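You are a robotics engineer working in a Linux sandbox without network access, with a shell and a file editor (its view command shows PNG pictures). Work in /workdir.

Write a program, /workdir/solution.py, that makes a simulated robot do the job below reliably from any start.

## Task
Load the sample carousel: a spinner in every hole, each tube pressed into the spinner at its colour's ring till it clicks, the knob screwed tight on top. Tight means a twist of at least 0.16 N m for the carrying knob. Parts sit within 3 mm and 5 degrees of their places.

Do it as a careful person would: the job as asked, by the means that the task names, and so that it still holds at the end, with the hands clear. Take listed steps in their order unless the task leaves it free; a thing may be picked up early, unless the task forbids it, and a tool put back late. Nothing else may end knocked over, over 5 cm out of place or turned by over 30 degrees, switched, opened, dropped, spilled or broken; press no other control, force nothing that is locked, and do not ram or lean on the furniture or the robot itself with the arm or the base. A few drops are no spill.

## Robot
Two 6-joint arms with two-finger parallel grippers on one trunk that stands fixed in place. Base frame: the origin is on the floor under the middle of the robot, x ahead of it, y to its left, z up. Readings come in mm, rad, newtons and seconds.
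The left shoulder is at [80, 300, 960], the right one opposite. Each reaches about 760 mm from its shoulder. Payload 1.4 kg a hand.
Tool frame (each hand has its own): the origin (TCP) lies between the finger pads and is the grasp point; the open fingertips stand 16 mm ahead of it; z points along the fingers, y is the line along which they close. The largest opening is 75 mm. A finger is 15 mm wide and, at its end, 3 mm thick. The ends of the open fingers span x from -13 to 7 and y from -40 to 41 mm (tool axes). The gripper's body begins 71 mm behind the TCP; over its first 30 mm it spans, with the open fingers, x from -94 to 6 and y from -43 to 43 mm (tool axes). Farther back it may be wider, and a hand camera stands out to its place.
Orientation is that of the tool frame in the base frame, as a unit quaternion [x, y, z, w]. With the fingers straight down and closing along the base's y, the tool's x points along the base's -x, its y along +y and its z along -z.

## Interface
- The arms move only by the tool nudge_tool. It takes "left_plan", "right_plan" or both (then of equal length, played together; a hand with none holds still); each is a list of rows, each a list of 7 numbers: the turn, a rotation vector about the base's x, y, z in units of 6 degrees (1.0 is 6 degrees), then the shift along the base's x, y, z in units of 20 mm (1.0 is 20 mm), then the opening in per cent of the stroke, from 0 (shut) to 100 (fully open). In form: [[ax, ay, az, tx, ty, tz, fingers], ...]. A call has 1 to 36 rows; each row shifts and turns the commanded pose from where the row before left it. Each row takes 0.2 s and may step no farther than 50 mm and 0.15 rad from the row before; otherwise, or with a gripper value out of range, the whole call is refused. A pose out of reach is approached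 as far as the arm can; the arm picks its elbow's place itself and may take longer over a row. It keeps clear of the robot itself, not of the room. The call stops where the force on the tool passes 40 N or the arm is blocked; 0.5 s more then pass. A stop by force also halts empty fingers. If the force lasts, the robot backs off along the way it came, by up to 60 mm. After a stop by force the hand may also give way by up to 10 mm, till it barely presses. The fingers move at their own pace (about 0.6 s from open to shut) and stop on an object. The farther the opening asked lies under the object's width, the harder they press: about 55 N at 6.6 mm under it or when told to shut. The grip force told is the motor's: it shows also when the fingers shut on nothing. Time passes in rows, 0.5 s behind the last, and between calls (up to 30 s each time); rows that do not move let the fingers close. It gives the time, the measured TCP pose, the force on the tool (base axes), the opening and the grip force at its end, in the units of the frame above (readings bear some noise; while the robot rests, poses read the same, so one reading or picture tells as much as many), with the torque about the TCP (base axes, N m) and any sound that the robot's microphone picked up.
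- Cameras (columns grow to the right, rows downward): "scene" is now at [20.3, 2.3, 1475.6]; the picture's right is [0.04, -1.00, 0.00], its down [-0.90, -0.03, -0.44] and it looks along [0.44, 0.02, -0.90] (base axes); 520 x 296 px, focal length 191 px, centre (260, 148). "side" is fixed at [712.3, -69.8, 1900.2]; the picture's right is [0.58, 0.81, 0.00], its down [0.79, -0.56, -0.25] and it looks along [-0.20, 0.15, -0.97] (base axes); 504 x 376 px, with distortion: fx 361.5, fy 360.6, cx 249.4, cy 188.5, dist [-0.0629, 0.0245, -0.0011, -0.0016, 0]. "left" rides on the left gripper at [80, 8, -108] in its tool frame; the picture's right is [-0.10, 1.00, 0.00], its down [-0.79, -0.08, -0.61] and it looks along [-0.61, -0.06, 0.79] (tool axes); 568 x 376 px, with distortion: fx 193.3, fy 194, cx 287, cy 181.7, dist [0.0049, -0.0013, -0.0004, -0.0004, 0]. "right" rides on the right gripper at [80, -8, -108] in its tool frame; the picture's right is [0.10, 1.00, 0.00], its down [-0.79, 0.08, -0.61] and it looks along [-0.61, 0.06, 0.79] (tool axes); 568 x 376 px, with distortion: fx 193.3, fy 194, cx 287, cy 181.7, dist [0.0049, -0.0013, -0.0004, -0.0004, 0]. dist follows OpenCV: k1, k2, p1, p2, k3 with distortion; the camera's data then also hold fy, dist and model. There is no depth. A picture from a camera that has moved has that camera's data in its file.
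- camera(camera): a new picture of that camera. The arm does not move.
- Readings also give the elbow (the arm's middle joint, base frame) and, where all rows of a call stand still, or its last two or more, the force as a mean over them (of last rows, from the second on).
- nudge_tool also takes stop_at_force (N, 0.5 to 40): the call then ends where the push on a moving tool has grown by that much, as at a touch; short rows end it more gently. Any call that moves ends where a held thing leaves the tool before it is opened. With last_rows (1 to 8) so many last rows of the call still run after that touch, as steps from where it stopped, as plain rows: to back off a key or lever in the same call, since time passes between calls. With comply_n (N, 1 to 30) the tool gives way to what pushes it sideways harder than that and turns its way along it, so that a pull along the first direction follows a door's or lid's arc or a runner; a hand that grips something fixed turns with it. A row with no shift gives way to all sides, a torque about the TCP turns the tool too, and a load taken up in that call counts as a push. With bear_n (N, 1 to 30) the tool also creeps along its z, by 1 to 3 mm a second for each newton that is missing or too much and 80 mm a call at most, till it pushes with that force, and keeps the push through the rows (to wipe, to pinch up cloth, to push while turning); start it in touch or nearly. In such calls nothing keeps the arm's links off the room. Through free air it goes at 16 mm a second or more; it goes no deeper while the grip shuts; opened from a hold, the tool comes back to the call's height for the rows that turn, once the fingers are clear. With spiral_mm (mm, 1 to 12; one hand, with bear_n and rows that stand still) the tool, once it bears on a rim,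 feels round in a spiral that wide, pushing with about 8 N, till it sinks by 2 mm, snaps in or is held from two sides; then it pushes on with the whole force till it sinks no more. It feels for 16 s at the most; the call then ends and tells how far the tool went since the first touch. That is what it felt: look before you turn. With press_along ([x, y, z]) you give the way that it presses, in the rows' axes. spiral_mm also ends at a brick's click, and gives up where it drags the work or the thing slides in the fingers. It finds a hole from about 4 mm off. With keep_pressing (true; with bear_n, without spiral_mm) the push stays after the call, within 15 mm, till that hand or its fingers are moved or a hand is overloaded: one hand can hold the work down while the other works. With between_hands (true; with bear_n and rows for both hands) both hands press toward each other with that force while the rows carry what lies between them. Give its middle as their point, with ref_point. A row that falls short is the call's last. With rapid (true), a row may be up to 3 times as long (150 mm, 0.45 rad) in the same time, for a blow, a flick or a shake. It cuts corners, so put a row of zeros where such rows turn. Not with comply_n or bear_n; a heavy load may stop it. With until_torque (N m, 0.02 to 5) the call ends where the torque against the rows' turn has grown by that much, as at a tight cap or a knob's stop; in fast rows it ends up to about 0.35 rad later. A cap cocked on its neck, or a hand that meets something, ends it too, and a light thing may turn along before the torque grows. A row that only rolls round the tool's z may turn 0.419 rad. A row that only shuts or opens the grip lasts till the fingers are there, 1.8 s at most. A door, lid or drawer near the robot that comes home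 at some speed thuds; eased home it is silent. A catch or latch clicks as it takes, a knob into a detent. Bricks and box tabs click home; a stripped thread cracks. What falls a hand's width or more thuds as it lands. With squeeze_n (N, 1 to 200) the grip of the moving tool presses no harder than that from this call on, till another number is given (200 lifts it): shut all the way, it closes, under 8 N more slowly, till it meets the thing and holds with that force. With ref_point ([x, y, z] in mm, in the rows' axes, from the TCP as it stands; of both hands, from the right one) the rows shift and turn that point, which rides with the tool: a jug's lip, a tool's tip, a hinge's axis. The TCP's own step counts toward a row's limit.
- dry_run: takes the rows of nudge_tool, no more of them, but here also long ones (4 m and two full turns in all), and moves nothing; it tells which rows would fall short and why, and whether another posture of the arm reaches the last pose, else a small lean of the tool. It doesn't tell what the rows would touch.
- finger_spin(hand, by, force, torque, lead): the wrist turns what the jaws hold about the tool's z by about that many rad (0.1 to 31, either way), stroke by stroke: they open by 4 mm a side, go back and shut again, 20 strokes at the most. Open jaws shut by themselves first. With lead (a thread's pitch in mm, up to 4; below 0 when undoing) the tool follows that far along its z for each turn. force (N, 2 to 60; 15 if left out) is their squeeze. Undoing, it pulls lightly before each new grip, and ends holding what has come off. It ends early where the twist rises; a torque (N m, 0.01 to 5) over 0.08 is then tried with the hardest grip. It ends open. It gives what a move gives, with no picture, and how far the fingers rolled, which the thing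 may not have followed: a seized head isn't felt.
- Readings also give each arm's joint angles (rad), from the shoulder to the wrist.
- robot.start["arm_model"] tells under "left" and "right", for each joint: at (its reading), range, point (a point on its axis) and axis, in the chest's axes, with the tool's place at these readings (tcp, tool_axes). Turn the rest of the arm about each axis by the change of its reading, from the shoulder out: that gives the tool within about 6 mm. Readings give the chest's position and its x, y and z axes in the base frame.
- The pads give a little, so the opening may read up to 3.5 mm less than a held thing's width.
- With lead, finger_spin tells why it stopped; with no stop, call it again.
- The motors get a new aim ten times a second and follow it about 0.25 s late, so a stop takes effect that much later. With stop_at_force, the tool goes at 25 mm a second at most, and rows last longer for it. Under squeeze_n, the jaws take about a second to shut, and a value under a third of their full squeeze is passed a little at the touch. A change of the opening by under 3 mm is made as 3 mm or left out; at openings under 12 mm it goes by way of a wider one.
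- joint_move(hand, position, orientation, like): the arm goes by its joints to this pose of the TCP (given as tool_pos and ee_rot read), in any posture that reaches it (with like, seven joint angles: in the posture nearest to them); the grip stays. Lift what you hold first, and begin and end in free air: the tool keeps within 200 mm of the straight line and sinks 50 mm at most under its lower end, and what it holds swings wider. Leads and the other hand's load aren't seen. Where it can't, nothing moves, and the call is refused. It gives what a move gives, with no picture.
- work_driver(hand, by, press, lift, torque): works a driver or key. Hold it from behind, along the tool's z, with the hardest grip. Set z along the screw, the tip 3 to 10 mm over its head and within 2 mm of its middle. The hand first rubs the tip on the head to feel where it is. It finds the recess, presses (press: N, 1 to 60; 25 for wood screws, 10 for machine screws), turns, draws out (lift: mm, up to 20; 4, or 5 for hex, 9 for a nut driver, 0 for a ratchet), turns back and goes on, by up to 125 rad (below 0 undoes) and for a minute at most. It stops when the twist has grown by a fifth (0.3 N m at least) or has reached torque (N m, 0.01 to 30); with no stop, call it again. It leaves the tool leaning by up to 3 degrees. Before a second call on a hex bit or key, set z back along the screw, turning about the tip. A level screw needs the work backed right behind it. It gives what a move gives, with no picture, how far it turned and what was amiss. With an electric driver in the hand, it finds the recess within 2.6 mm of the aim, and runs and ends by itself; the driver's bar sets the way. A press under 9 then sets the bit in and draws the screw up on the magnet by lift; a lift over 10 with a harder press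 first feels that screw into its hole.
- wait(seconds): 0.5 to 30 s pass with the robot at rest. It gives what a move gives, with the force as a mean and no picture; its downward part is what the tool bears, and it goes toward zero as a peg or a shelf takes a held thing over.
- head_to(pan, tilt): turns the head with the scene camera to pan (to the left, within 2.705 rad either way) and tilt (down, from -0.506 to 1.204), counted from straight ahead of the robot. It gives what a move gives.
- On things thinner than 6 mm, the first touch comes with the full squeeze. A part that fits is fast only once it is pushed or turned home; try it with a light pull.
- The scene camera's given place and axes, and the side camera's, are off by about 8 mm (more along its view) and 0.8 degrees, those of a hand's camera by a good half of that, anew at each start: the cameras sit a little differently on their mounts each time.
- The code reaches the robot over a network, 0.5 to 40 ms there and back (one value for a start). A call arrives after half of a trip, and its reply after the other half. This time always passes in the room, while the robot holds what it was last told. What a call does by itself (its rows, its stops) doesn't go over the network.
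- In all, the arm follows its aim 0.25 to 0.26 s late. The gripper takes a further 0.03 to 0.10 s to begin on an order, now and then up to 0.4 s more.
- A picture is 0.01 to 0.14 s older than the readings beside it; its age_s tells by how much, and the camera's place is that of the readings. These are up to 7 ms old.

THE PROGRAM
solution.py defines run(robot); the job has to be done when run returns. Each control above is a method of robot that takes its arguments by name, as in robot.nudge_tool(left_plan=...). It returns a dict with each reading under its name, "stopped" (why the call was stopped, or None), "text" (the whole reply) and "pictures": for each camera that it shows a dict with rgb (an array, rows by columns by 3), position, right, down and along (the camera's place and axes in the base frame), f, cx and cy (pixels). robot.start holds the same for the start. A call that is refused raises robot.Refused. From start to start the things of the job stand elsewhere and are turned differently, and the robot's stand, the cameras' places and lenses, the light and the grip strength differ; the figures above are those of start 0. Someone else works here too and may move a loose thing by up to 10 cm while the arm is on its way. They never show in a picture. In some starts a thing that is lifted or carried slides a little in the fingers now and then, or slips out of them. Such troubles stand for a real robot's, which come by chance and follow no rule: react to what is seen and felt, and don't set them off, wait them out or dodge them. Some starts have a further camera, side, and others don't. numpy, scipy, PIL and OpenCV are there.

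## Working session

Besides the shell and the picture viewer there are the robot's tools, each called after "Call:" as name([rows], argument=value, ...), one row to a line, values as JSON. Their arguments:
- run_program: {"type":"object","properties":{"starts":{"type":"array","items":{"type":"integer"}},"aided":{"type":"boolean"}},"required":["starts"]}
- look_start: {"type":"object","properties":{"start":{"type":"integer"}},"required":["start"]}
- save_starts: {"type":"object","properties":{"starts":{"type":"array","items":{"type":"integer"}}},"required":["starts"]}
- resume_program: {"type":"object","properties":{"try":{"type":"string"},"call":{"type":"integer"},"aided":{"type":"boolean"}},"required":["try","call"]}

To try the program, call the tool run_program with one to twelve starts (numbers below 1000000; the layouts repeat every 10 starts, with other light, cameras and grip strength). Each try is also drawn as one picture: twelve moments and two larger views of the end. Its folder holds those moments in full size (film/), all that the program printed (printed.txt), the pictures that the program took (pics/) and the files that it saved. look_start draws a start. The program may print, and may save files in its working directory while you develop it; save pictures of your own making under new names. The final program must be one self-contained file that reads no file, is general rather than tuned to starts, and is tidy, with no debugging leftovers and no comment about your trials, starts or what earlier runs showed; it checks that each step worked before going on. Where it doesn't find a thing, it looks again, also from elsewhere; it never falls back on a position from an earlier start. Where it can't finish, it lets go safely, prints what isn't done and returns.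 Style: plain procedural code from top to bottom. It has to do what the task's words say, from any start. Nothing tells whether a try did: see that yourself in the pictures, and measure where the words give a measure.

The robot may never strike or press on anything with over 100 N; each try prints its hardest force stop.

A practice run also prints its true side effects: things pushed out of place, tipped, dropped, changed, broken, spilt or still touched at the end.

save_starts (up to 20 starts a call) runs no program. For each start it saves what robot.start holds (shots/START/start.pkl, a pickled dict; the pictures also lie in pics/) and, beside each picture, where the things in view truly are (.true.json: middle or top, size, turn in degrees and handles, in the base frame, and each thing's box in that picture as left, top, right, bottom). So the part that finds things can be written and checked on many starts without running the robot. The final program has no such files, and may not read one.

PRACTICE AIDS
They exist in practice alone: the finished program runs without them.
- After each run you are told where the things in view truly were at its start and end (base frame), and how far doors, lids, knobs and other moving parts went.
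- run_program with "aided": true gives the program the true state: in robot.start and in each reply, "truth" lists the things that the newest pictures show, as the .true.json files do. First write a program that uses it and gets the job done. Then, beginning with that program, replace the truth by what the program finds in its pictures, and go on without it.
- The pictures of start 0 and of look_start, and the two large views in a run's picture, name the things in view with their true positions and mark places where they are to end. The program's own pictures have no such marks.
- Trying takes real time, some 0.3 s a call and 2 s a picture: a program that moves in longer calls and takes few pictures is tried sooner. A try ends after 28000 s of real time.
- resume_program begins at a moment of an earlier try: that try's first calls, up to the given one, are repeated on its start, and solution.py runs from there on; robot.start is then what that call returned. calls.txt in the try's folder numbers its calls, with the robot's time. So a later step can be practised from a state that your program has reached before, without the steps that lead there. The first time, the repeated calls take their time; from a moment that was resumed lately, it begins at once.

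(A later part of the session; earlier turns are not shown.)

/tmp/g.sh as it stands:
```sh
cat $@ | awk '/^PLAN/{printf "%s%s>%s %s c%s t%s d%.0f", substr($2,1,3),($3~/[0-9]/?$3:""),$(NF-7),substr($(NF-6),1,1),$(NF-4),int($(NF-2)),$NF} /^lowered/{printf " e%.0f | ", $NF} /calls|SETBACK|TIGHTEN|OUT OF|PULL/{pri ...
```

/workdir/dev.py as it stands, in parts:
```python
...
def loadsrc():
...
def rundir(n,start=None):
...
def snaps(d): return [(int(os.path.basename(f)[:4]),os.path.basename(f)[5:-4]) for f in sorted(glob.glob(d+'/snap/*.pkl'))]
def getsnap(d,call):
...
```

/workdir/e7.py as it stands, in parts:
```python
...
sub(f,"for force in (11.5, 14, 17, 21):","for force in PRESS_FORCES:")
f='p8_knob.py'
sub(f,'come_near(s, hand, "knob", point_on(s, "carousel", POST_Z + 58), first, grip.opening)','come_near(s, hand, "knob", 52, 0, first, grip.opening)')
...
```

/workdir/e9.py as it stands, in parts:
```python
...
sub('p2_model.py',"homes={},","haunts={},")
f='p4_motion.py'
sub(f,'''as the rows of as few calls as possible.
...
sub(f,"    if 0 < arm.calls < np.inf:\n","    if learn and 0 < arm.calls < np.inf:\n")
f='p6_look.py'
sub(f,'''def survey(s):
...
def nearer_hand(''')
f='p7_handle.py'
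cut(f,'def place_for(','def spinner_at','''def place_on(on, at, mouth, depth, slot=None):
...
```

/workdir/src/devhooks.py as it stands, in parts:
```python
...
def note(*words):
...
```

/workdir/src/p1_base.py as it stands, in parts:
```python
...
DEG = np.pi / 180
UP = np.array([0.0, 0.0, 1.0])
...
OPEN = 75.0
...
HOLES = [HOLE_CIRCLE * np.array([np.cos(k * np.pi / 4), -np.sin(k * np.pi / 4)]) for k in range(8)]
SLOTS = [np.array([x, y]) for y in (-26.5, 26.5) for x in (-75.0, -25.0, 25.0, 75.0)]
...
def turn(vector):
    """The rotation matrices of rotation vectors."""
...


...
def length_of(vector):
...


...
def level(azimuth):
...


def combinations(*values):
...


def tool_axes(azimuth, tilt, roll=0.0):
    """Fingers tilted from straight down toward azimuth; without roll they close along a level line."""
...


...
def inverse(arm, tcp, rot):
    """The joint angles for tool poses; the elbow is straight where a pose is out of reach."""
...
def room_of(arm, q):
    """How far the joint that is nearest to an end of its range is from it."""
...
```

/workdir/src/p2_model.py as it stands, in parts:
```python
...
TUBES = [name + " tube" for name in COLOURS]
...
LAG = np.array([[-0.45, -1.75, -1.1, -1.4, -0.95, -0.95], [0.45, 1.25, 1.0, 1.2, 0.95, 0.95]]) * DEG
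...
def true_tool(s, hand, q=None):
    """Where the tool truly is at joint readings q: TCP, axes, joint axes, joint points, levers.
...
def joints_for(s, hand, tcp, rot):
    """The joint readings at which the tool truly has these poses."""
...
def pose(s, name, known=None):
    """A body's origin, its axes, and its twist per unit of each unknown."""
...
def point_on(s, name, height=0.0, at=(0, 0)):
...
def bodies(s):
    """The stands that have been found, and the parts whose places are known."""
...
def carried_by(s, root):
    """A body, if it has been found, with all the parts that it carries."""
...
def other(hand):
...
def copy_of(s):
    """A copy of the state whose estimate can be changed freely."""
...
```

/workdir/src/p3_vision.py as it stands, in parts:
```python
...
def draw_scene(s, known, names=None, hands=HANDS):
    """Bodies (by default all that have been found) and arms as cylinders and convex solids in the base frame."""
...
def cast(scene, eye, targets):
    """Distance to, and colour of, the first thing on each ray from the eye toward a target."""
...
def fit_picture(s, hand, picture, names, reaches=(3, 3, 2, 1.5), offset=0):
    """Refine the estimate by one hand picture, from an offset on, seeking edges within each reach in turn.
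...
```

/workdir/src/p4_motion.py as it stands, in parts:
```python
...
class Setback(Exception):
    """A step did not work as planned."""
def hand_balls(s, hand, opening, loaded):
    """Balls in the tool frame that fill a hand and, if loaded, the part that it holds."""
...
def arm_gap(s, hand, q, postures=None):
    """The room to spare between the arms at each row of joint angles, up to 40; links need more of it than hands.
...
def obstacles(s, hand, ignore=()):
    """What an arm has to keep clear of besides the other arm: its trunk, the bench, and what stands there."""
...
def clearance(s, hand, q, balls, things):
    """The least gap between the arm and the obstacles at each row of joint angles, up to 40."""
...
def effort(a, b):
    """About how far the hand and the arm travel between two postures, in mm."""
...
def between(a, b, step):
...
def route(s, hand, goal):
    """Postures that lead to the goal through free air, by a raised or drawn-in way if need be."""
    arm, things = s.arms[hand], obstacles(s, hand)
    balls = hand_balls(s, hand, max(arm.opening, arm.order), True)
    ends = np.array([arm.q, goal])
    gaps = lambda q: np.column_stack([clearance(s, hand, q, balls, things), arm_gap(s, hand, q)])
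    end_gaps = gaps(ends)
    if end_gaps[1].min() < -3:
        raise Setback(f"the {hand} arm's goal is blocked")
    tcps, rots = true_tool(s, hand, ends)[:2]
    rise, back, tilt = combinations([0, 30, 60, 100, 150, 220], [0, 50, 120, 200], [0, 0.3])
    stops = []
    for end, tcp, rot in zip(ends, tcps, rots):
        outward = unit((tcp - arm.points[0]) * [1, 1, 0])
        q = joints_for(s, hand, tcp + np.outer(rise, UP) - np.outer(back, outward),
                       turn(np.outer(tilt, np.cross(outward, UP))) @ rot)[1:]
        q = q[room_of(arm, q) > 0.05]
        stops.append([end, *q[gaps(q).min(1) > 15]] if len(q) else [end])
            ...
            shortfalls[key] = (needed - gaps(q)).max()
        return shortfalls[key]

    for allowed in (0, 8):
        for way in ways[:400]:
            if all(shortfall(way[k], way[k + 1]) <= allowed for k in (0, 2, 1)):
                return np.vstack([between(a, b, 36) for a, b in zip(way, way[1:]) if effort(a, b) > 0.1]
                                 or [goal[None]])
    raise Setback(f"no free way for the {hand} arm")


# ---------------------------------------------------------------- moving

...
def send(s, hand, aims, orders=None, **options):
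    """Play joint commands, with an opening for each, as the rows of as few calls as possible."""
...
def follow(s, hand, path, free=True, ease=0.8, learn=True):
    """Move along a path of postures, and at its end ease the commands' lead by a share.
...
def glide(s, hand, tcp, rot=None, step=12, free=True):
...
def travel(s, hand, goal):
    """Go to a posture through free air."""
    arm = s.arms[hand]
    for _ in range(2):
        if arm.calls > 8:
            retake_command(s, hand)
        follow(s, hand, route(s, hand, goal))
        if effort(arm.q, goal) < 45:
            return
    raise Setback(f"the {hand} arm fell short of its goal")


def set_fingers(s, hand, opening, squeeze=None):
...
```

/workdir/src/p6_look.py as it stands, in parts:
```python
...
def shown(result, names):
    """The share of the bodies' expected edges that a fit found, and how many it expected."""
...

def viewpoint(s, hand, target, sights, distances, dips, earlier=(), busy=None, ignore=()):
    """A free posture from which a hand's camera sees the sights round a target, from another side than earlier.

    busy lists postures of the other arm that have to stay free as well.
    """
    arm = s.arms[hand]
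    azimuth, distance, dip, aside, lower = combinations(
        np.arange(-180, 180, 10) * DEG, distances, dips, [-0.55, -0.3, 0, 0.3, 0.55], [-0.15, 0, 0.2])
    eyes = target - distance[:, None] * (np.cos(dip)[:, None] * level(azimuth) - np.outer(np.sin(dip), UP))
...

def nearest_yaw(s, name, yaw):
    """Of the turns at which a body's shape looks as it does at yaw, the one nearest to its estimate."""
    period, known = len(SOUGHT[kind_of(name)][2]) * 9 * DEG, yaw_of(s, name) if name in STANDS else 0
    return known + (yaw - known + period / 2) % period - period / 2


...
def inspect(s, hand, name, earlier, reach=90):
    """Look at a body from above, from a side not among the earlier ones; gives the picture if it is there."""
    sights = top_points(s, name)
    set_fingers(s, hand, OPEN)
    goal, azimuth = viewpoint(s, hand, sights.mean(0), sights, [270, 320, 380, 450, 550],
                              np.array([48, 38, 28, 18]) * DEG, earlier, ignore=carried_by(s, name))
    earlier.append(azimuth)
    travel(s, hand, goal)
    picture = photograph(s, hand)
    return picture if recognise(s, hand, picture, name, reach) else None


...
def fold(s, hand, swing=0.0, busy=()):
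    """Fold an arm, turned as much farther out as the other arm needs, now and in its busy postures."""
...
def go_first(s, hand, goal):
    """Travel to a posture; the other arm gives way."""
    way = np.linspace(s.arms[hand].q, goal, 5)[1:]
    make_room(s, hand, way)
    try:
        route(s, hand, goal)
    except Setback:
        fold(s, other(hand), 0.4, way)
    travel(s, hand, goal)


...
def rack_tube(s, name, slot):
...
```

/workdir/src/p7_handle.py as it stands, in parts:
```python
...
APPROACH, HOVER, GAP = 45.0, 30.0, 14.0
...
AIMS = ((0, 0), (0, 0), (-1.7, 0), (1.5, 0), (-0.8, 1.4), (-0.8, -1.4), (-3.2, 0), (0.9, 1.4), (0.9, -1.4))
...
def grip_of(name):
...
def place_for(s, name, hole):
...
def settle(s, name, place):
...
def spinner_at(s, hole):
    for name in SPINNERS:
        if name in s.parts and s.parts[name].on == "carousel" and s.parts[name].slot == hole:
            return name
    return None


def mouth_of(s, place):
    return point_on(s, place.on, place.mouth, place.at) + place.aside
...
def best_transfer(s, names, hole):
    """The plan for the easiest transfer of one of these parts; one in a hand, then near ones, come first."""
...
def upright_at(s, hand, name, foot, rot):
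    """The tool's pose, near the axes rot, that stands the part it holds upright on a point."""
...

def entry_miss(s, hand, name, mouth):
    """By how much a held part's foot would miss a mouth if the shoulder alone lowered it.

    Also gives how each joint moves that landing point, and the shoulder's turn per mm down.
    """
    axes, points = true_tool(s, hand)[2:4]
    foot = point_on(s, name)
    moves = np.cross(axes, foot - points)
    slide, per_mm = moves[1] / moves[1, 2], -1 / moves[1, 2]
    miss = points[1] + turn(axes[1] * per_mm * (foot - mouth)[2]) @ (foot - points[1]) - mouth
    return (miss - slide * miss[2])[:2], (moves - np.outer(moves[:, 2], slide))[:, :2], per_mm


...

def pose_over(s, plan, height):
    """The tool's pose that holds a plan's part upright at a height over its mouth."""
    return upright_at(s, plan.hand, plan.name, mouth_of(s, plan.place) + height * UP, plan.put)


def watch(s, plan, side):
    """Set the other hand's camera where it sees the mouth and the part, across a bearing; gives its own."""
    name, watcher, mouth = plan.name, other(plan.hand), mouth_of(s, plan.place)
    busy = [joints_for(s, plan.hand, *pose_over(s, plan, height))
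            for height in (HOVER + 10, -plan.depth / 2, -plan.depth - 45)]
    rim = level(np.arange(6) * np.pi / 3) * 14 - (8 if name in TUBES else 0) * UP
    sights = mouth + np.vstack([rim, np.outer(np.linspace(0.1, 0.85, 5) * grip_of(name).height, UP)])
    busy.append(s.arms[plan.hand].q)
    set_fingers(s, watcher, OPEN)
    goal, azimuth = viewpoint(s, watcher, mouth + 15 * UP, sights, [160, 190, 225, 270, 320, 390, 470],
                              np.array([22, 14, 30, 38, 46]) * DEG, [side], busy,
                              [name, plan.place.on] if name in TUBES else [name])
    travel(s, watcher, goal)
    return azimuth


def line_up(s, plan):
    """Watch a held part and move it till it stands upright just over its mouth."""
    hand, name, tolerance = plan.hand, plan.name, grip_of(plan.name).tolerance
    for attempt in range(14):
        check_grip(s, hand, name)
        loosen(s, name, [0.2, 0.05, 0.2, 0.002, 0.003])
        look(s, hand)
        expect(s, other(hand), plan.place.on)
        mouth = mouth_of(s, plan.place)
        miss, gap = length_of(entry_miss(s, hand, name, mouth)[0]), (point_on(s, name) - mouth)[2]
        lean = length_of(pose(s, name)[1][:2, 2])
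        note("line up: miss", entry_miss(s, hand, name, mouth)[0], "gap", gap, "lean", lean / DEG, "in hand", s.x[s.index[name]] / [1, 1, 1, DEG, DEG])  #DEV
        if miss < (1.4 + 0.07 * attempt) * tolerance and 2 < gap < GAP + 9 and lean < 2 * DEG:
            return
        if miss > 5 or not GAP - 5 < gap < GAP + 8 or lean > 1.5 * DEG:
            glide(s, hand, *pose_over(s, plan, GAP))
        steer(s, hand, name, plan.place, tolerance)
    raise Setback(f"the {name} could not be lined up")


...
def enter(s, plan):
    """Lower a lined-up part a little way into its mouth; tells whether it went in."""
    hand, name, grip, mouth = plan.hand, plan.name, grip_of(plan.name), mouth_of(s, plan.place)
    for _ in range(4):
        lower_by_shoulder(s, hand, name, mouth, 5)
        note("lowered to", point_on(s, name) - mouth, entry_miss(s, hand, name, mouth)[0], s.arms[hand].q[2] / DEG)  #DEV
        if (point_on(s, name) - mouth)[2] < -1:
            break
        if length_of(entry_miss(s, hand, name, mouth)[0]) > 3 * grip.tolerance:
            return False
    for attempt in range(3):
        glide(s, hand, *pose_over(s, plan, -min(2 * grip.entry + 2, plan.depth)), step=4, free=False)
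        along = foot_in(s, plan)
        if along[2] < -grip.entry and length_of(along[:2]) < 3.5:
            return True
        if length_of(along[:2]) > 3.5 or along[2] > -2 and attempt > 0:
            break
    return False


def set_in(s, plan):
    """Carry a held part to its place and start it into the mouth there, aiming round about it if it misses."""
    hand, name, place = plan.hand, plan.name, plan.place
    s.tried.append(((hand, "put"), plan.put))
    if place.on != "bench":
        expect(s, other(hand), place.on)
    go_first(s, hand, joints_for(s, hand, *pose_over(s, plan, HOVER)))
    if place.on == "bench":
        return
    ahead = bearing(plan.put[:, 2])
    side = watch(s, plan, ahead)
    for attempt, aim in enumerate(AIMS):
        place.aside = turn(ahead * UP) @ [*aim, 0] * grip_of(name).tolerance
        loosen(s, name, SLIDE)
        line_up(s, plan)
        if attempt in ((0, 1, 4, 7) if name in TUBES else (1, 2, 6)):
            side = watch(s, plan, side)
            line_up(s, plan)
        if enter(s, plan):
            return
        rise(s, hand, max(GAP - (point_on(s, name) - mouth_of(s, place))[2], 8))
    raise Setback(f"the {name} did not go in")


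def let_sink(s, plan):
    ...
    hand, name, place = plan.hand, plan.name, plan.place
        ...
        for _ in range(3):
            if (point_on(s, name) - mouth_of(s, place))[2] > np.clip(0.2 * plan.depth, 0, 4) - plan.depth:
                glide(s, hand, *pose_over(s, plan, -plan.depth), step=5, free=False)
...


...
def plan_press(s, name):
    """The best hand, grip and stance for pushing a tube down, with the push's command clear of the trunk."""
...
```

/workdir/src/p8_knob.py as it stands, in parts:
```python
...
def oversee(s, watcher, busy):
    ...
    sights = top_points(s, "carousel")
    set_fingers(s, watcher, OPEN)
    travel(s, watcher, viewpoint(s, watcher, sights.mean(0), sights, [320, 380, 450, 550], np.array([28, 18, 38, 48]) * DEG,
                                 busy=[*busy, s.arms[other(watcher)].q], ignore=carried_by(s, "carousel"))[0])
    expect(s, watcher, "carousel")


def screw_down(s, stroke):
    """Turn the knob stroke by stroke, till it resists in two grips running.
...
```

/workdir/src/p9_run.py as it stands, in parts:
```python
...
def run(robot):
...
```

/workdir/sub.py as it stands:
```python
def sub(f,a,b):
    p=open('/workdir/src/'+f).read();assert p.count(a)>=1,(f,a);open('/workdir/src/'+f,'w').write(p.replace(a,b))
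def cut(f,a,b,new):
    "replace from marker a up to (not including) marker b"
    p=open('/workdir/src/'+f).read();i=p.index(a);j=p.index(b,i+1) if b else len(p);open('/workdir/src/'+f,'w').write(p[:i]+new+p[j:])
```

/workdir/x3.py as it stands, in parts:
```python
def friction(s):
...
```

```bash
cd /workdir; cp -r src src_bak5; cat > ed.py <<'EOF'
from sub import *
cut('p6_look.py','def viewpoint(s, hand, target','def nearest_yaw(','''def viewpoints(arm, target, distances, dips, earlier):
    """Postures in which an arm's camera faces a target, with costs that favour other sides than the earlier ones."""
    azimuth, distance, dip, aside, lower = combinations(
        np.arange(-180, 180, 10) * DEG, distances, dips, [-0.55, -0.3, 0, 0.3, 0.55], [-0.15, 0, 0.2])
    eye = target - distance[:, None] * (np.cos(dip)[:, None] * level(azimuth) - np.outer(np.sin(dip), UP))
    rot = tool_axes(azimuth + aside, 70 * DEG - dip + lower)
    q = inverse(arm, eye - rot @ arm.eye, rot)
    room, alike = room_of(arm, q), np.cos(np.subtract.outer(azimuth, earlier))
    cost = (3 * np.log(distance) + effort(arm.q, q) / 1500 + 0.7 * np.abs(aside) + np.abs(lower)
            + 2 * np.abs(dip - dips[0]) + 3 * np.maximum(0.4 - room, 0)
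            + 4 * (alike ** 2).max(1, initial=0) + 3 * (alike > 0.98).sum(1))
    ok = room > 0.12
    return SimpleNamespace(q=q[ok], eye=eye[ok], rot=rot[ok], azimuth=azimuth[ok], cost=cost[ok])


def clearest(s, hand, views, sights, busy, ignore):
    """Which of the views is free and shows the most of the sights at the least cost."""
    arm, order = s.arms[hand], np.argsort(views.cost)[:6000]
    balls, things = hand_balls(s, hand, OPEN, True), obstacles(s, hand)
    scene, own = draw_scene(s, {}, sorted(bodies(s) - set(ignore)), [other(hand)]), draw_scene(s, {}, [], [hand])
    tcp, axes = true_tool(s, hand)[:2]
    eye, best = tcp + axes @ arm.eye, (np.inf, None)
    for batch in np.array_split(order, len(order) // 80 + 1):
        if not len(batch) or views.cost[batch[0]] > best[0]:
            break
        batch = batch[clearance(s, hand, views.q[batch], balls, things) > 25]
        for k in batch[arm_gap(s, hand, views.q[batch], busy) > 22] if len(batch) else []:
            rays = (sights - views.eye[k]) @ views.rot[k]
            depth = np.minimum(cast(scene, views.eye[k], sights)[0], cast(own, eye, eye + rays @ axes.T)[0])
            seen = rays @ arm.eye_axes
            beyond = (np.abs(seen[:, :2]) > 0.85 * arm.half_view * seen[:, 2:]).any(1)
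            best = min(best, (views.cost[k] + 10 * np.mean(beyond | (depth < length_of(rays) - 6)), k))
    note("hidden", (best[0] - views.cost[best[1] or 0]) / 10)  #DEV
    return best[1]


def take_view(s, hand, target, sights, distances, dips, earlier=(), busy=None, ignore=()):
    """Bring a hand's camera to where it sees the sights round a target; gives the bearing along which it looks.

    busy lists postures of the other arm that have to stay free, and ignore the bodies that may hide the sights.
    """
    arm = s.arms[hand]
    set_fingers(s, hand, OPEN)
    views = viewpoints(arm, target, distances, np.array(dips) * DEG, earlier)
    for _ in range(5):
        k = clearest(s, hand, views, sights, busy, ignore)
        if k is None:
            break
        goal = joints_for(s, hand, views.eye[k] - views.rot[k] @ arm.eye, views.rot[k])
        note("view", hand, "az", views.azimuth[k] / DEG, "dist", length_of(views.eye[k] - target), "q", goal / DEG)  #DEV
        if route(s, hand, goal) is not None:
            travel(s, hand, goal)
            return views.azimuth[k]
        views.cost += 10 * (effort(views.q[k], views.q) < 200)
    raise Setback(f"no place for the {hand} camera")


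''')
sub('p6_look.py','''    set_fingers(s, hand, OPEN)
    goal, azimuth = viewpoint(s, hand, sights.mean(0), sights, [270, 320, 380, 450, 550],
                              np.array([48, 38, 28, 18]) * DEG, earlier, ignore=carried_by(s, name))
    earlier.append(azimuth)
    travel(s, hand, goal)
''','''    earlier.append(take_view(s, hand, sights.mean(0), sights, [270, 320, 380, 450, 550], [48, 38, 28, 18],
                             earlier, ignore=carried_by(s, name)))
''')
sub('p6_look.py','''        set_fingers(s, hand, OPEN)
        goal, azimuth = viewpoint(s, hand, top, top + np.outer([-12, 0, 12], UP), [190, 225, 270, 320, 390],
                                  np.array([22, 14, 30, 38, 46]) * DEG, earlier, ignore=[name])
        earlier.append(azimuth)
        travel(s, hand, goal)
''','''        earlier.append(take_view(s, hand, top, top + np.outer([-12, 0, 12], UP), [190, 225, 270, 320, 390],
                                 [22, 14, 30, 38, 46], earlier, ignore=[name]))
''')
sub('p6_look.py','''    try:
        route(s, hand, goal)
    except Setback:
        fold(s, other(hand), 0.4, way)
''','''    if route(s, hand, goal) is None:
        fold(s, other(hand), 0.4, way)
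''')
sub('p7_handle.py','''    set_fingers(s, watcher, OPEN)
    goal, azimuth = viewpoint(s, watcher, mouth + 15 * UP, sights, [160, 190, 225, 270, 320, 390, 470],
                              np.array([22, 14, 30, 38, 46]) * DEG, [side], busy,
                              [name, plan.place.on] if name in TUBES else [name])
    travel(s, watcher, goal)
    return azimuth
''','''    return take_view(s, watcher, mouth + 15 * UP, sights, [160, 190, 225, 270, 320, 390, 470], [22, 14, 30, 38, 46],
                     [side], busy, [name, plan.place.on] if name in TUBES else [name])
''')
sub('p8_knob.py','''    set_fingers(s, watcher, OPEN)
    travel(s, watcher, viewpoint(s, watcher, sights.mean(0), sights, [320, 380, 450, 550], np.array([28, 18, 38, 48]) * DEG,
                                 busy=[*busy, s.arms[other(watcher)].q], ignore=carried_by(s, "carousel"))[0])
''','''    take_view(s, watcher, sights.mean(0), sights, [320, 380, 450, 550], [28, 18, 38, 48],
              busy=[*busy, s.arms[other(watcher)].q], ignore=carried_by(s, "carousel"))
''')
sub('p4_motion.py','''by a raised or drawn-in way if need be."""''','''by a raised or drawn-in way if need be, or None."""''')
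sub('p4_motion.py','''        raise Setback(f"the {hand} arm's goal is blocked")
''','''        note("goal blocked", hand, end_gaps[1])  #DEV
        return None
''')
sub('p4_motion.py','''    raise Setback(f"no free way for the {hand} arm")


# ---''','''    return None


# ---''')
sub('p4_motion.py','''        follow(s, hand, route(s, hand, goal))
''','''        path = route(s, hand, goal)
        if path is None:
            raise Setback(f"no free way for the {hand} arm")
        follow(s, hand, path)
''')
EOF
python ed.py; grep -n "viewpoint(" src/*.py; sleep 45; sh /tmp/g.sh /tmp/mA.txt | tail -n +5; echo; sh /tmp/g.sh /tmp/mB.txt | tail -n +7; cat dev.py | head -80; cat t17.py
```

```text
spi6>3 l c1.09 t69 d45 e52 | spi5>4 r c1.18 t69 d12 e52 | spi8>2 l c0.47 t51 d39 e63 | spi1>5 r c0.41 t60 d39 e69 | spi7>1 l c0.32 t48 d39 e79 | spi4>6 l c0.38 t57 d39 e68 | spi3>0 l c0.36 t45 d39 e80 | spi2>7 l c0.32 t51 d39 e80 | gre>3 l c1.02 t78 d124 e55 | whi>4 r c1.29 t81 d124 e45 | yel>2 l c0.50 t66 d124 e68 | pur>5 l c2.11 t75 d74 e57 | blu>1 r c0.56 t72 d124 e62 | ora>6 r c0.48 t60 d124 e68 | red>0 r c0.49 t63 d124 e68 | bla>7 r c0.47 t57 d124 e68 | kno>None l c0.80 t51 d8 e53 | TIGHTEN left 78.00 120.00
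2 calls 803 rows 5503 44s
spi5>3 l c0.84 t51 d28 e52 | spi6>4 l c0.72 t54 d28 e61 | spi1>2 l c0.36 t48 d39 e77 | spi7>5 l c0.64 t57 d39 e52 | spi2>1 l c0.34 t48 d39 e95 | spi3>6 l c0.33 t51 d39 e85 | spi8>0 l c0.32 t51 d39 e107 | spi4>7 l c0.32 t51 d39 e101 | gre>3 l c0.88 t66 d124 e57 | whi>4 r c0.73 t78 d124 e61 | yel>2 l c0.47 t57 d124 e69 | pur>5 l c1.11 t63 d124 e58 | blu>1 r c0.65 t75 d124 e60 | ora>6 r c0.47 t57 d124 e67 | red>0 r c0.49 t63 d124 e64 | bla>7 r c0.47 t57 d124 e68 | kno>None l c0.21 t51 d8 e75 | TIGHTEN left 66.00 132.00
3 calls 796 rows 5513 38s

spi6>3 l c0.92 t60 d39 e47 | spi5>4 r c0.78 t69 d45 e48 | spi7>2 l c0.34 t51 d39 e73 | spi8>5 l c1.10 t60 d18 e55 | spi2>1 l c0.38 t54 d39 e95 | spi1>6 l c0.33 t51 d39 e66 | spi3>0 l c0.35 t51 d39 e96 | spi4>7 l c0.32 t51 d39 e87 | gre>3 r c2.91 t81 d41 e56 | whi>4 r c1.38 t81 d124 e56 | yel>2 l c0.48 t60 d124 e65 | pur>5 r c0.93 t66 d124 e66 | blu>1 r c0.62 t69 d124 e63 | ora>6 r c0.47 t57 d124 e68 | red>0 r c0.48 t60 d124 e68 | bla>7 r c0.46 t54 d124 e68 | kno>None l c0.22 t51 d8 e62 | TIGHTEN left 78.00 126.00
7 calls 805 rows 5561 51s
spi8>3 l c0.84 t63 d39 e51 | spi7>4 l c1.10 t57 d23 e57 | spi6>2 l c0.38 t48 d39 e71 | spi5>5 l c0.74 t63 d39 e50 | spi4>1 l c0.35 t51 d39 e95 | spi3>6 l c0.37 t48 d39 e70 | spi2>0 l c0.39 t48 d39 e97 | spi1>7 l c0.32 t51 d39 e94 | gre>3 r c3.37 t84 d41 e55 | whi>4 r c1.62 t78 d124 e54 | yel>2 l c0.48 t60 d124 e69 | pur>5 r c1.10 t66 d124 e64 | blu>1 r c0.98 t72 d124 e59 | ora>6 r c0.47 t57 d124 e65 | red>0 r c0.49 t63 d124 e67 | bla>7 r c0.47 t57 d124 e69 | kno>None l c0.22 t51 d8 e68 | TIGHTEN left 78.00 132.00
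8 calls 795 rows 5571 44s
spi5>3 l c0.50 t36 d39 e110 | spi6>4 l c0.45 t33 d39 e104 | spi1>2 l c0.42 t45 d39 e130 | spi7>5 l c0.45 t36 d39 e110 | import sys,types,pickle,time,copy
from tools import *
np.set_printoptions(precision=2,suppress=True,linewidth=200)
def loadsrc():
    m=types.ModuleType('sol');src=''.join(open(f).read() for f in sorted(glob.glob('/workdir/src/p*.py')))+open('/workdir/src/devhooks.py').read()
    exec(compile(src,'sol','exec'),m.__dict__);return m
def overlay(rgb,shown,k=3,box=None,gam=.7,text=''):
    im=up((255*(rgb/255.)**gam).astype('u1'),k).copy()
    if shown is not None:
        e,rest,ok=shown
        for u,o in zip(e.pixels,ok):
            cv2.circle(im,tuple(np.round((u*k+(k-1)/2)*16).astype(int)),12,(0,255,0) if o else (255,0,255),-1,cv2.LINE_AA,4)
    im=im[::-1,::-1]
    if box is not None: im=im[max(0,box[1])*k:box[3]*k,max(0,box[0])*k:box[2]*k]
    im=np.ascontiguousarray(im);cv2.putText(im,text,(5,20),0,0.6,(255,255,0),2)
    return im
def wire(M,s,hand,pic,names,k=8,centre=None,half=(40,40),gam=.6,text=''):
    """zoomed crop with the model's edges as dots"""
    known={};lens=M.hand_lens(s,hand,pic,known)
    e=M.joined(M.outline(s,M.draw_scene(s,known),lens,names,known,spacing=1.2),M.finger_outline(s,hand,lens,known) if hand in names else None)
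    u=M.project(lens,np.array(centre)[None])[0].round().astype(int)
    x0,y0=max(u[0]-half[0],0),max(u[1]-half[1],0)
    im=up((255*(pic['rgb']/255.)**gam).astype('u1'),k,(x0,y0,u[0]+half[0],u[1]+half[1])).copy()
    if e is not None:
        for p in M.project(lens,e.points): cv2.circle(im,tuple(np.round(((p-[x0,y0])*k+(k-1)/2)*16).astype(int)),16,(255,0,0),-1,cv2.LINE_AA,4)
    im=np.ascontiguousarray(im[::-1,::-1]);cv2.putText(im,text,(5,20),0,0.6,(255,255,0),2)
    return im

def rundir(n,start=None):
    return sorted(glob.glob('/workdir/runs/%03d_start%s'%(n,'*' if start is None else start)))[0]
def getpic(d,call,cam):
    S=[c for c,t in snaps(d) if t==cam];F=sorted((f for f in glob.glob(d+'/pics/*_%s.json'%cam) if not os.path.basename(f).startswith('000')),key=lambda f:int(os.path.basename(f).split('_')[0]))
    f=F[S.index(call)-len(S)]
    j=json.load(open(f));j['rgb']=rd(f[:-4]+'png');return j
def snaps(d): return [(int(os.path.basename(f)[:4]),os.path.basename(f)[5:-4]) for f in sorted(glob.glob(d+'/snap/*.pkl'))]
def getsnap(d,call):
    f=sorted(glob.glob(d+'/snap/%04d_*.pkl'%call),key=lambda f:os.path.basename(f)[5:-4] not in('left','right','scene'))[0];s=types.SimpleNamespace(**pickle.load(open(f,'rb')));s.robot=None
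    cam=os.path.basename(f)[5:-4]
    return s,cam,(getpic(d,call,cam) if cam in('left','right','scene') else None)
def getcalls(d):
    out=[];f=open(d+'/calls.pkl','rb')
    while True:
        try: out.append(pickle.load(f))
        except EOFError: return out
from dev import *
M=loadsrc()
def view(run,start,call,k=2):
    s,cam,pic=getsnap(rundir(run,start),call)
    r=M.fit_picture(s,cam,pic,sorted(M.bodies(s)))
    return overlay(pic['rgb'],s.shown,k=k,text='%d/%d call %d'%(run,start,call))
if __name__=='__main__':
    a=[tuple(map(int,x.split(','))) for x in sys.argv[1:]]
    ims=[view(*x) for x in a]
    if len(ims)%2: ims.append(ims[0]*0)
    save('t17.png',np.vstack([np.hstack(ims[i:i+2]) for i in range(0,len(ims),2)]))
```

```bash
cd /workdir; cat > t44.py <<'EOF'
from dev import *
M=loadsrc()
O=types.ModuleType('old');exec(compile(''.join(open(f).read() for f in sorted(glob.glob('/workdir/src_bak4/p*.py')))+open('/workdir/src/devhooks.py').read(),'old','exec'),O.__dict__)
rows=[];T=[0,0]
for st in (50,51,56,58,61):
    d=rundir(25,st);S=[c for c,t in snaps(d) if t in('left','right')]
    for c in S[25::14]:
        out=[]
        for i,m in enumerate((O,M)):
            s,cam,pic=getsnap(d,c);t=time.time()
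            names=sorted(m.bodies(s));r=m.fit_picture(s,cam,pic,names);T[i]+=time.time()-t
            out.append((*m.shown(r,names),m.point_on(s,'carousel')))
        rows.append((st,c,out[0][0],out[0][1],out[1][0],out[1][1],np.linalg.norm(out[0][2]-out[1][2])))
R=np.array(rows);print(len(R),T,R[:,2:].mean(0))
print(R[np.argsort(R[:,5]/np.maximum(R[:,3],1))[:10]])
EOF
python t44.py; sh /tmp/g.sh /tmp/mB.txt | tail -n 2
```

```text
103 [30.802961587905884, 29.943443775177002] [  0.73 633.21   0.73 633.21   0.  ]
[[ 50.    61.     0.79 707.     0.79 707.     0.  ]
 [ 50.    94.     0.7  396.     0.7  396.     0.  ]
 [ 50.   126.     0.82 480.     0.82 480.     0.  ]
 [ 50.   160.     0.68 499.     0.68 499.     0.  ]
 [ 50.   192.     0.75 744.     0.75 744.     0.  ]
 [ 50.   229.     0.71 702.     0.71 702.     0.  ]
 [ 50.   262.     0.78 807.     0.78 807.     0.  ]
 [ 50.   300.     0.79 822.     0.79 822.     0.  ]
 [ 50.   341.     0.78 772.     0.78 772.     0.  ]
 [ 50.   375.     0.73 626.     0.73 626.     0.  ]]
spi5>3 l c0.50 t36 d39 e110 | spi6>4 l c0.45 t33 d39 e104 | spi1>2 l c0.42 t45 d39 e130 | spi7>5 l c0.45 t36 d39 e110 | spi2>1 l c0.36 t45 d39 e139 | spi8>6 l c0.33 t51 d39 e138 | spi3>0 l c0.36 t45 d39 e143 | spi4>7 l c0.33 t45 d39 e140 | gre>3 l c0.53 t33 d124 e82 | whi>4 l c0.46 t45 d124 e96 | yel>2 l c0.46 t51 d124 e114 | pur>5 l c0.51 t36 d124 e87 | blu>1 l c0.46 t48 d124 e117 | ora>6 l c0.46 t51 d124 e115 | red>0 l c0.46 t45 d124 e117 | bla>7 l c0.46 t48 d124 e118 | kno>None l c0.82 t19 d6 e98 | TIGHTEN left 54.00 132.00
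9 calls 777 rows 5379 33s
```

```bash
cd /workdir; grep -c arm_nodes src_bak4/*.py | tr '\n' ' '; cat >> t44.py <<'EOF'
EOF
python - <<'EOF'
exec(open('/workdir/t44.py').read().split('rows=[]')[0])
d=rundir(25,51)
for c,t in snaps(d):
    if 325<c<345 and t in('left','right'):
        o=[]
        for m in (O,M):
            s,cam,pic=getsnap(d,c);names=sorted(m.bodies(s));r=m.fit_picture(s,cam,pic,names);o+=m.shown(r,names)
        print(c,t,np.array(o))
EOF
grep -n "MISSING\|SETBACK" runs/025_start51/log.txt | cut -c1-60 | head
```

```text
src_bak4/devhooks.py:0 src_bak4/p1_base.py:0 src_bak4/p2_model.py:0 src_bak4/p3_vision.py:0 src_bak4/p4_motion.py:0 src_bak4/p5_search.py:0 src_bak4/p6_look.py:0 src_bak4/p7_handle.py:0 src_bak4/p8_knob.py:0 src_bak4/p9_run.py:0 328 left [  0.86 441.     0.86 441.  ]
331 left [  0.77 377.     0.77 377.  ]
335 left [  0.86 436.     0.86 436.  ]
336 right [  0.36 279.     0.66 134.  ]
334:[260 770s] look left blackT:0.40/15 carousel:0.90/343 pu
423:[336 1009s] look right carousel:0.12/49 knob:1.00/23 S1:
424:[336 1009s] SETBACK load_tube (3,) the carousel is not w
```

```bash
cd /workdir; cat > mock2.py <<'EOF'
"fault injection in the mock"
from mock import *
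M.Logged=lambda r:r; M.survey=M.lift_hands=lambda s:None
def go(k,fault):
    s=scene(k);orig=dict(M.__dict__)
    M.new_state=lambda r:s
    fault(s);t=time.time()
    try: M.run(s.robot)
    finally: M.__dict__.update(orig)
    print('==',k,fault.__name__,'calls',s.robot.n,'%.0fs'%(time.time()-t),{n:p.on for n,p in s.parts.items() if p.on in('left','right','bench')},flush=True)
def never(kind):
    def fault(s):
        f=M.enter
        M.enter=lambda s,plan: False if (kind in plan.name and plan.place.on not in M.BLOCKS) else f(s,plan)
        M.AIMS=M.AIMS[:2]
    fault.__name__='never '+kind
    return fault
def slip(s):
    f=M.set_in;n=[0]
    def set_in(s,plan):
        n[0]+=1
        if n[0] in(2,12):
            s.robot.grip[plan.hand]=None;s.robot.open[plan.hand]=0
        return f(s,plan)
    M.set_in=set_in
F={'spinner':never('spinner'),'tube':never('tube'),'knob':never('knob'),'slip':slip}
for a in sys.argv[1:]:
    k,f=a.split(',');go(int(k),F[f])
EOF
(NOTE=1 python mock2.py 0,spinner 3,tube 4,slip > /tmp/mA.txt 2>&1 &); NOTE=1 python mock2.py 1,knob 6,spinner 9,tube > /tmp/mB.txt 2>&1; sleep 20; grep -h "^==\|^SETBACK\|^PUT\|^Stopped\|^The \|Error" /tmp/mA.txt /tmp/mB.txt | cut -c1-150 | uniq -c
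```

```text
      8 SETBACK load_spinner (3,) the spinner 8 did not go in 
      1 Stopped, as the spinner 8 did not go in. Not done: set a spinner at the green ring; set a spinner at the white ring; set a spinner at the yellow ring;
      1 PUT BACK spinner 8 [75.  26.5] 0.21 66.00 37.00
      1 SETBACK put_back ('left',) the spinner 8 could not be lined up 
      1 PUT BACK spinner 8 [75.  26.5] 0.37 66.00 37.00
      1 SETBACK put_back ('left',) the spinner 8 could not be lined up 
      1 PUT BACK spinner 8 [75.  26.5] 0.41 66.00 37.00
      1 SETBACK put_back ('left',) the spinner 8 could not be lined up 
      1 PUT BACK spinner 8 [75.  26.5] 0.59 66.00 37.00
      1 SETBACK put_back ('left',) the spinner 8 could not be lined up 
      1 PUT BACK spinner 8 [75.  26.5] 0.78 66.00 37.00
      1 == 0 never spinner calls 447 15s {'knob': 'bench'}
      8 SETBACK load_tube (3,) the green tube did not go in 
      1 Stopped, as the green tube did not go in. Not done: set the green tube in; press the green tube home; set the white tube in; press the white tube home
      1 PUT BACK green tube [-75.   26.5] 0.53 66.00 52.00
      1 == 3 never tube calls 458 28s {'knob': 'bench'}
      1 The carousel is loaded and its knob is tight.
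      1 == 4 slip calls 811 56s {}
      8 SETBACK start_knob () the knob did not go in 
      1 Stopped, as the knob did not go in. Not done: set the knob on; tighten the knob
      1 PUT BACK knob [438.  95.] 1.84 51.00 -2.00
      1 == 1 never knob calls 709 55s {'knob': 'bench'}
      3 SETBACK load_spinner (4,) the spinner 5 did not go in 
      1 PUT BACK spinner 5 [-75.   26.5] 0.31 69.00 37.00
      1 SETBACK load_spinner (4,) the spinner 5 did not go in 
      1 PUT BACK spinner 5 [-75.   26.5] 0.93 66.00 37.00
      1 SETBACK load_spinner (4,) the spinner 5 did not go in 
      1 PUT BACK spinner 5 [-75.   26.5] 1.15 66.00 37.00
      1 SETBACK load_spinner (4,) the spinner 5 did not go in 
      1 PUT BACK spinner 5 [-75.   26.5] 1.12 69.00 37.00
      1 SETBACK load_spinner (4,) the spinner 5 did not go in 
      1 PUT BACK spinner 5 [-75.   26.5] 2.20 66.00 37.00
      1 SETBACK load_spinner (4,) the spinner 6 did not go in 
      1 Stopped, as the spinner 6 did not go in. Not done: set a spinner at the white ring; set a spinner at the green ring; set a spinner at the purple ring;
      1 PUT BACK spinner 6 [-25.   26.5] 0.59 72.00 21.83
      1 == 6 never spinner calls 349 39s {'knob': 'bench'}
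      8 SETBACK load_tube (3,) the green tube did not go in 
      1 Stopped, as the green tube did not go in. Not done: set the green tube in; press the green tube home; set the white tube in; press the white tube home
      1 PUT BACK green tube [-75.   26.5] 0.13 33.00 52.00
      1 == 9 never tube calls 454 22s {'knob': 'bench'}
```

```bash
cd /workdir; grep -A26 -m1 "^PUT BACK" /tmp/mA.txt | grep -v "^look" | cut -c1-170
```

```text
PUT BACK spinner 8 [75.  26.5] 0.21 66.00 37.00
follow left n 25 move [-24.38 -36.44  78.4  -42.44  16.08   7.38] miss [ 0.01 -0.02  0.01  0.    0.01  0.  ] mm [-0.07 -0.03  0.02]
hidden 0.00
view right az 70.00 dist 270.00 q [ 52.62  47.09  71.34   2.88 102.14   7.29]
follow right n 16 move [ 32.99   1.41  21.23 -41.08  40.91  36.93] miss [ 0.01 -0.02  0.04 -0.02  0.01 -0.01] mm [-0.09 -0.07 -0.  ]
line up: miss [-13.01  -1.16] gap 30.05 lean 0.00 in hand [0. 0. 0. 0. 0.]
follow left n 2 move [-0.01  4.38  1.04 -5.42 -0.01 -0.  ] miss [ 0.01 -0.    0.01 -0.    0.01  0.  ] mm [-0.04 -0.03 -0.02]
steer miss [-6.4  -0.59] gap 14.01
steer miss [-0.03  0.01] gap 25.31
line up: miss [-0.03  0.01] gap 25.31 lean 3.12 in hand [0. 0. 0. 0. 0.]
follow left n 2 move [-0.01  0.   -0.01  3.12 -0.02 -0.  ] miss [ 0.01 -0.    0.01 -0.    0.02  0.  ] mm [-0.04  0.02 -0.01]
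steer miss [-6.4  -0.54] gap 14.02
steer miss [-0.03  0.01] gap 25.30
line up: miss [-0.03  0.01] gap 25.30 lean 3.12 in hand [0. 0. 0. 0. 0.]
follow left n 2 move [-0.01  0.   -0.01  3.12 -0.02 -0.  ] miss [ 0.01 -0.    0.01 -0.    0.02  0.  ] mm [-0.04  0.02 -0.02]
steer miss [-6.4  -0.54] gap 14.01
steer miss [-0.03  0.01] gap 25.30
line up: miss [-0.03  0.01] gap 25.30 lean 3.12 in hand [0. 0. 0. 0. 0.]
```

```bash
cd /workdir; cat > ed.py <<'EOF'
from sub import *
cut('p7_handle.py','def entry_miss(','def watch(','''def pose_over(s, plan, height):
    """The tool's pose that holds a plan's part upright at a height over its mouth."""
    return upright_at(s, plan.hand, plan.name, mouth_of(s, plan.place) + height * UP, plan.put)


def landing(s, plan):
    """How a held part would come down on its mouth if the shoulder alone lowered it.

    Tells the gap that is left, the joints' turn per mm down, the part's lean at the mouth, by how
    much its foot would miss, and how each joint moves that landing point.
    """
    axes, points = true_tool(s, plan.hand)[2:4]
    (foot, rot, _), mouth = pose(s, plan.name), mouth_of(s, plan.place)
    moves = np.cross(axes, foot - points)
    gap, slant = (foot - mouth)[2], moves[1] / moves[1, 2]
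    swing = turn(-axes[1] * gap / moves[1, 2])
    miss = points[1] + swing @ (foot - points[1]) - mouth
    return SimpleNamespace(gap=gap, per_mm=-np.eye(6)[1] / moves[1, 2], lean=length_of(swing[:2] @ rot[:, 2]),
                           miss=(miss - slant * miss[2])[:2], moves=(moves - np.outer(moves[:, 2], slant))[:, :2])


def steer(s, plan, tolerance):
    """Bring a held part's foot over its mouth by the wrist, in fading swings that beat its friction."""
    arm, wrist = s.arms[plan.hand], np.array([0, 0, 0, 1, 1, 0])
    swings = np.array([2.2, -2.1, 2, -1.9, 1.8, -1.7, 1.6, -1.5, 1.4, -1.3, 1.2, -1.1, 1, 0, 0])
    aim = np.where(wrist, arm.q + arm.lag.mean(0), arm.aim)
    for _ in range(4):
        down = landing(s, plan)
        note("steer miss", down.miss, "gap", down.gap)  #DEV
        if length_of(down.miss) < tolerance or down.gap < GAP - 7:
            break
        aim[3:5] += np.linalg.solve(down.moves[3:5].T, -down.miss)
        way = arm.way
        send(s, plan.hand, aim + np.outer(swings, wrist * np.diff(LAG, axis=0)[0] / 2))
        arm.way = np.where(wrist, way, arm.way)


''')
cut('p7_handle.py','''        mouth = mouth_of(s, plan.place)
        miss, gap = length_of(entry''','''    raise Setback(f"the {name} could not be lined up")''','''        down = landing(s, plan)
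        miss = length_of(down.miss)
        note("line up: miss", down.miss, "gap", down.gap, "lean", down.lean / DEG, "in hand", s.x[s.index[name]] / [1, 1, 1, DEG, DEG])  #DEV
        if miss < (1.4 + 0.07 * attempt) * tolerance and 2 < down.gap < GAP + 9 and down.lean < 2.4 * DEG:
            return
        if miss > 5 or not GAP - 5 < down.gap < GAP + 8 or down.lean > 1.8 * DEG:
            poised = joints_for(s, hand, *pose_over(s, plan, 0)) - GAP * down.per_mm
            glide(s, hand, *true_tool(s, hand, poised)[:2])
        steer(s, plan, tolerance)
''')
cut('p7_handle.py','''    hand, name, grip, mouth = plan.hand, plan.name, grip_of(plan.name), mouth_of(s, plan.place)
    for _ in range(4):''','''    for attempt in range(3):
        glide(s, hand, *pose_over(s, plan, -min''','''    hand, grip, down = plan.hand, grip_of(plan.name), landing(s, plan)
    for _ in range(4):
        follow(s, hand, between(s.arms[hand].q, s.arms[hand].q + (down.gap + 5) * down.per_mm, 3), free=False)
        down = landing(s, plan)
        note("lowered to", down.gap, down.miss, "lean", down.lean / DEG, s.arms[hand].q[2] / DEG)  #DEV
        if down.gap < -1:
            break
        if length_of(down.miss) > 3 * grip.tolerance:
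            return False
''')
sub('p7_handle.py','max(GAP - (point_on(s, name) - mouth_of(s, place))[2], 8)','max(GAP - landing(s, plan).gap, 8)')
sub('p7_handle.py','if (point_on(s, name) - mouth_of(s, place))[2] > np.clip','if landing(s, plan).gap > np.clip')
EOF
python ed.py; grep -n "entry_miss\|lower_by" src/*.py; grep -h "line up" runs/025_start5[06]/log.txt | awk '{for(i=1;i<=NF;i++) if($i=="lean") print $(i+1)}' | sort -n | awk '{a[NR]=$1}END{print NR,a[int(NR*.1)],a[int(NR*.5)],a[int(NR*.9)]}'
(NOTE=1 python mock2.py 0,spinner 3,tube > /tmp/mA.txt 2>&1 &); NOTE=1 python mock.py 4  > /tmp/mB.txt 2>&1; grep -h "^==\|^SETBACK\|^PUT\|^Stopped\|^The \|Error" /tmp/mA.txt /tmp/mB.txt | cut -c1-150 | uniq -c;  sh /tmp/g.sh /tmp/mB.txt; grep -m8 "line up\|steer\|lowered" /tmp/mB.txt | cut -c1-100
```

```text
152 0.16 0.52 1.26
      8 SETBACK load_spinner (3,) the spinner 8 did not go in 
      1 Stopped, as the spinner 8 did not go in. Not done: set a spinner at the green ring; set a spinner at the white ring; set a spinner at the yellow ring;
      1 PUT BACK spinner 8 [75.  26.5] 0.21 66.00 37.00
      1 == 0 never spinner calls 163 15s {'knob': 'bench'}
      8 SETBACK load_tube (3,) the green tube did not go in 
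      1 Stopped, as the green tube did not go in. Not done: set the green tube in; press the green tube home; set the white tube in; press the white tube home
      1 PUT BACK green tube [-75.   26.5] 0.53 66.00 52.00
      1 == 3 never tube calls 433 28s {'knob': 'bench'}
      1 The carousel is loaded and its knob is tight.
spi8>3 l c1.16 t69 d39 e54 | spi5>4 r c1.78 t69 d12 e53 | spi7>2 l c0.38 t54 d39 e70 | spi6>5 l c0.89 t69 d39 e55 | spi4>1 l c0.35 t51 d39 e86 | spi3>6 l c0.39 t54 d39 e71 | spi2>0 l c0.40 t48 d39 e89 | spi1>7 l c0.32 t51 d39 e86 | gre>3 r c4.96 t87 d25 e50 | whi>4 r c1.68 t84 d124 e55 | yel>2 l c0.50 t66 d124 e70 | pur>5 l c1.17 t90 d124 e60 | blu>1 r c0.80 t78 d124 e64 | ora>6 r c0.49 t63 d124 e72 | red>0 r c0.50 t66 d124 e69 | bla>7 r c0.48 t60 d124 e71 | kno>None l c0.49 t51 d8 e59 | TIGHTEN left 78.00 126.00
4 calls 799 rows 5554 61s
line up: miss [-3.34  0.8 ] gap 30.05 lean 2.71 in hand [0. 0. 0. 0. 0.]
steer miss [-0.26  0.17] gap 13.91
line up: miss [-0.26  0.17] gap 13.91 lean 0.02 in hand [0. 0. 0. 0. 0.]
lowered to -4.82 [-0.26  0.17] lean 0.02 54.48
line up: miss [-3.18 -1.39] gap 29.73 lean 2.54 in hand [0. 0. 0. 0. 0.]
steer miss [-0.5  -0.21] gap 14.18
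line up: miss [-0.5  -0.21] gap 14.18 lean 0.01 in hand [0. 0. 0. 0. 0.]
lowered to -4.73 [-0.5  -0.21] lean 0.01 52.84
```

```bash
cd /workdir; cat > t45.py <<'EOF'
from mock import *
import itertools,functools
for k in map(int,sys.argv[1:]):
    s=scene(k)
    middle=M.point_on(s,'carousel')*[1,1,0]
    holes=sorted(range(8),key=lambda h:-M.point_on(s,'carousel',0,M.HOLES[h])@middle)
    for h,n in zip(range(8),M.SPINNERS): M.settle(s,n,M.place_for(s,n,h))
    for i,n in enumerate('white blue orange green yellow purple red black'.split()): M.rack_tube(s,n+' tube',7-i if False else [j for j in range(8) if np.allclose(M.SLOTS[j],-M.SLOTS[i])][0])
    @functools.cache
    def cost(h,done):
        t=M.copy_of(s)
        for d in done: M.settle(t,M.TUBES[d],M.place_for(t,M.TUBES[d],d))
        try:
            p=M.best_transfer(t,[M.TUBES[h]],h);M.settle(t,M.TUBES[h],p.place);return p.cost,M.plan_press(t,M.TUBES[h]).cost,p.depth,p.hand[0]
        except M.Setback: return 99,99,0,''
    res=[]
    for o in itertools.permutations(holes[:4]):
        c=[cost(h,frozenset(o[:i])) for i,h in enumerate(o)];res.append((sum(x[0]+x[1] for x in c),o,' '.join('%.1f/%.1f/%d%s'%x for x in c)))
    print(k,'now ',res[0]);print(k,'best',min(res),flush=True)
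EOF
(python t45.py 0 1 2 3 > /tmp/a.txt &) ; python t45.py 4 6 7 8; cat /tmp/a.txt
```

```text
4 now  (np.float64(11.309259932302265), (3, 4, 2, 5), '5.0/0.7/24r 1.7/0.8/123r 0.5/0.7/123l 1.2/0.7/123l')
4 best (np.float64(11.309259932302265), (3, 4, 2, 5), '5.0/0.7/24r 1.7/0.8/123r 0.5/0.7/123l 1.2/0.7/123l')
6 now  (np.float64(13.738212766455087), (4, 3, 5, 2), '2.6/1.0/57r 1.1/0.8/123l 6.3/0.7/41l 0.5/0.7/123l')
6 best (np.float64(10.06262465168285), (3, 4, 2, 5), '1.1/0.8/123l 2.6/1.0/57r 0.5/0.7/123l 2.6/0.7/57l')
7 now  (np.float64(8.596252019456216), (3, 4, 2, 5), '2.9/0.7/41r 1.4/0.8/123r 0.5/0.7/123l 0.9/0.7/123r')
7 best (np.float64(8.596252019456216), (2, 3, 4, 5), '0.5/0.7/123l 2.9/0.7/41r 1.4/0.8/123r 0.9/0.7/123r')
8 now  (np.float64(9.427861688492552), (3, 4, 2, 5), '3.4/0.7/41r 1.6/0.7/123r 0.5/0.7/123l 1.1/0.7/123r')
8 best (np.float64(9.427861688492552), (2, 3, 4, 5), '0.5/0.7/123l 3.4/0.7/41r 1.6/0.7/123r 1.1/0.7/123r')
0 now  (np.float64(8.06828989626033), (3, 4, 2, 5), '2.5/0.7/123l 1.1/0.7/123r 0.5/0.7/123l 1.1/0.7/123r')
0 best (np.float64(8.06828989626033), (3, 4, 2, 5), '2.5/0.7/123l 1.1/0.7/123r 0.5/0.7/123l 1.1/0.7/123r')
1 now  (np.float64(9.8919886558531), (3, 4, 2, 5), '1.2/0.8/123l 2.6/0.9/123r 0.5/0.7/123l 2.4/0.7/74l')
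1 best (np.float64(9.8919886558531), (3, 4, 2, 5), '1.2/0.8/123l 2.6/0.9/123r 0.5/0.7/123l 2.4/0.7/74l')
2 now  (np.float64(7.888833685268117), (3, 4, 2, 5), '1.0/0.7/123l 1.3/0.8/123r 0.5/0.7/123l 2.1/0.7/74l')
2 best (np.float64(7.888833685268117), (3, 4, 2, 5), '1.0/0.7/123l 1.3/0.8/123r 0.5/0.7/123l 2.1/0.7/74l')
3 now  (np.float64(6.022126250568884), (3, 4, 2, 5), '0.9/0.7/123l 0.7/0.7/123r 0.5/0.7/123l 1.1/0.7/123l')
3 best (np.float64(6.022126250568884), (3, 4, 2, 5), '0.9/0.7/123l 0.7/0.7/123r 0.5/0.7/123l 1.1/0.7/123l')
```

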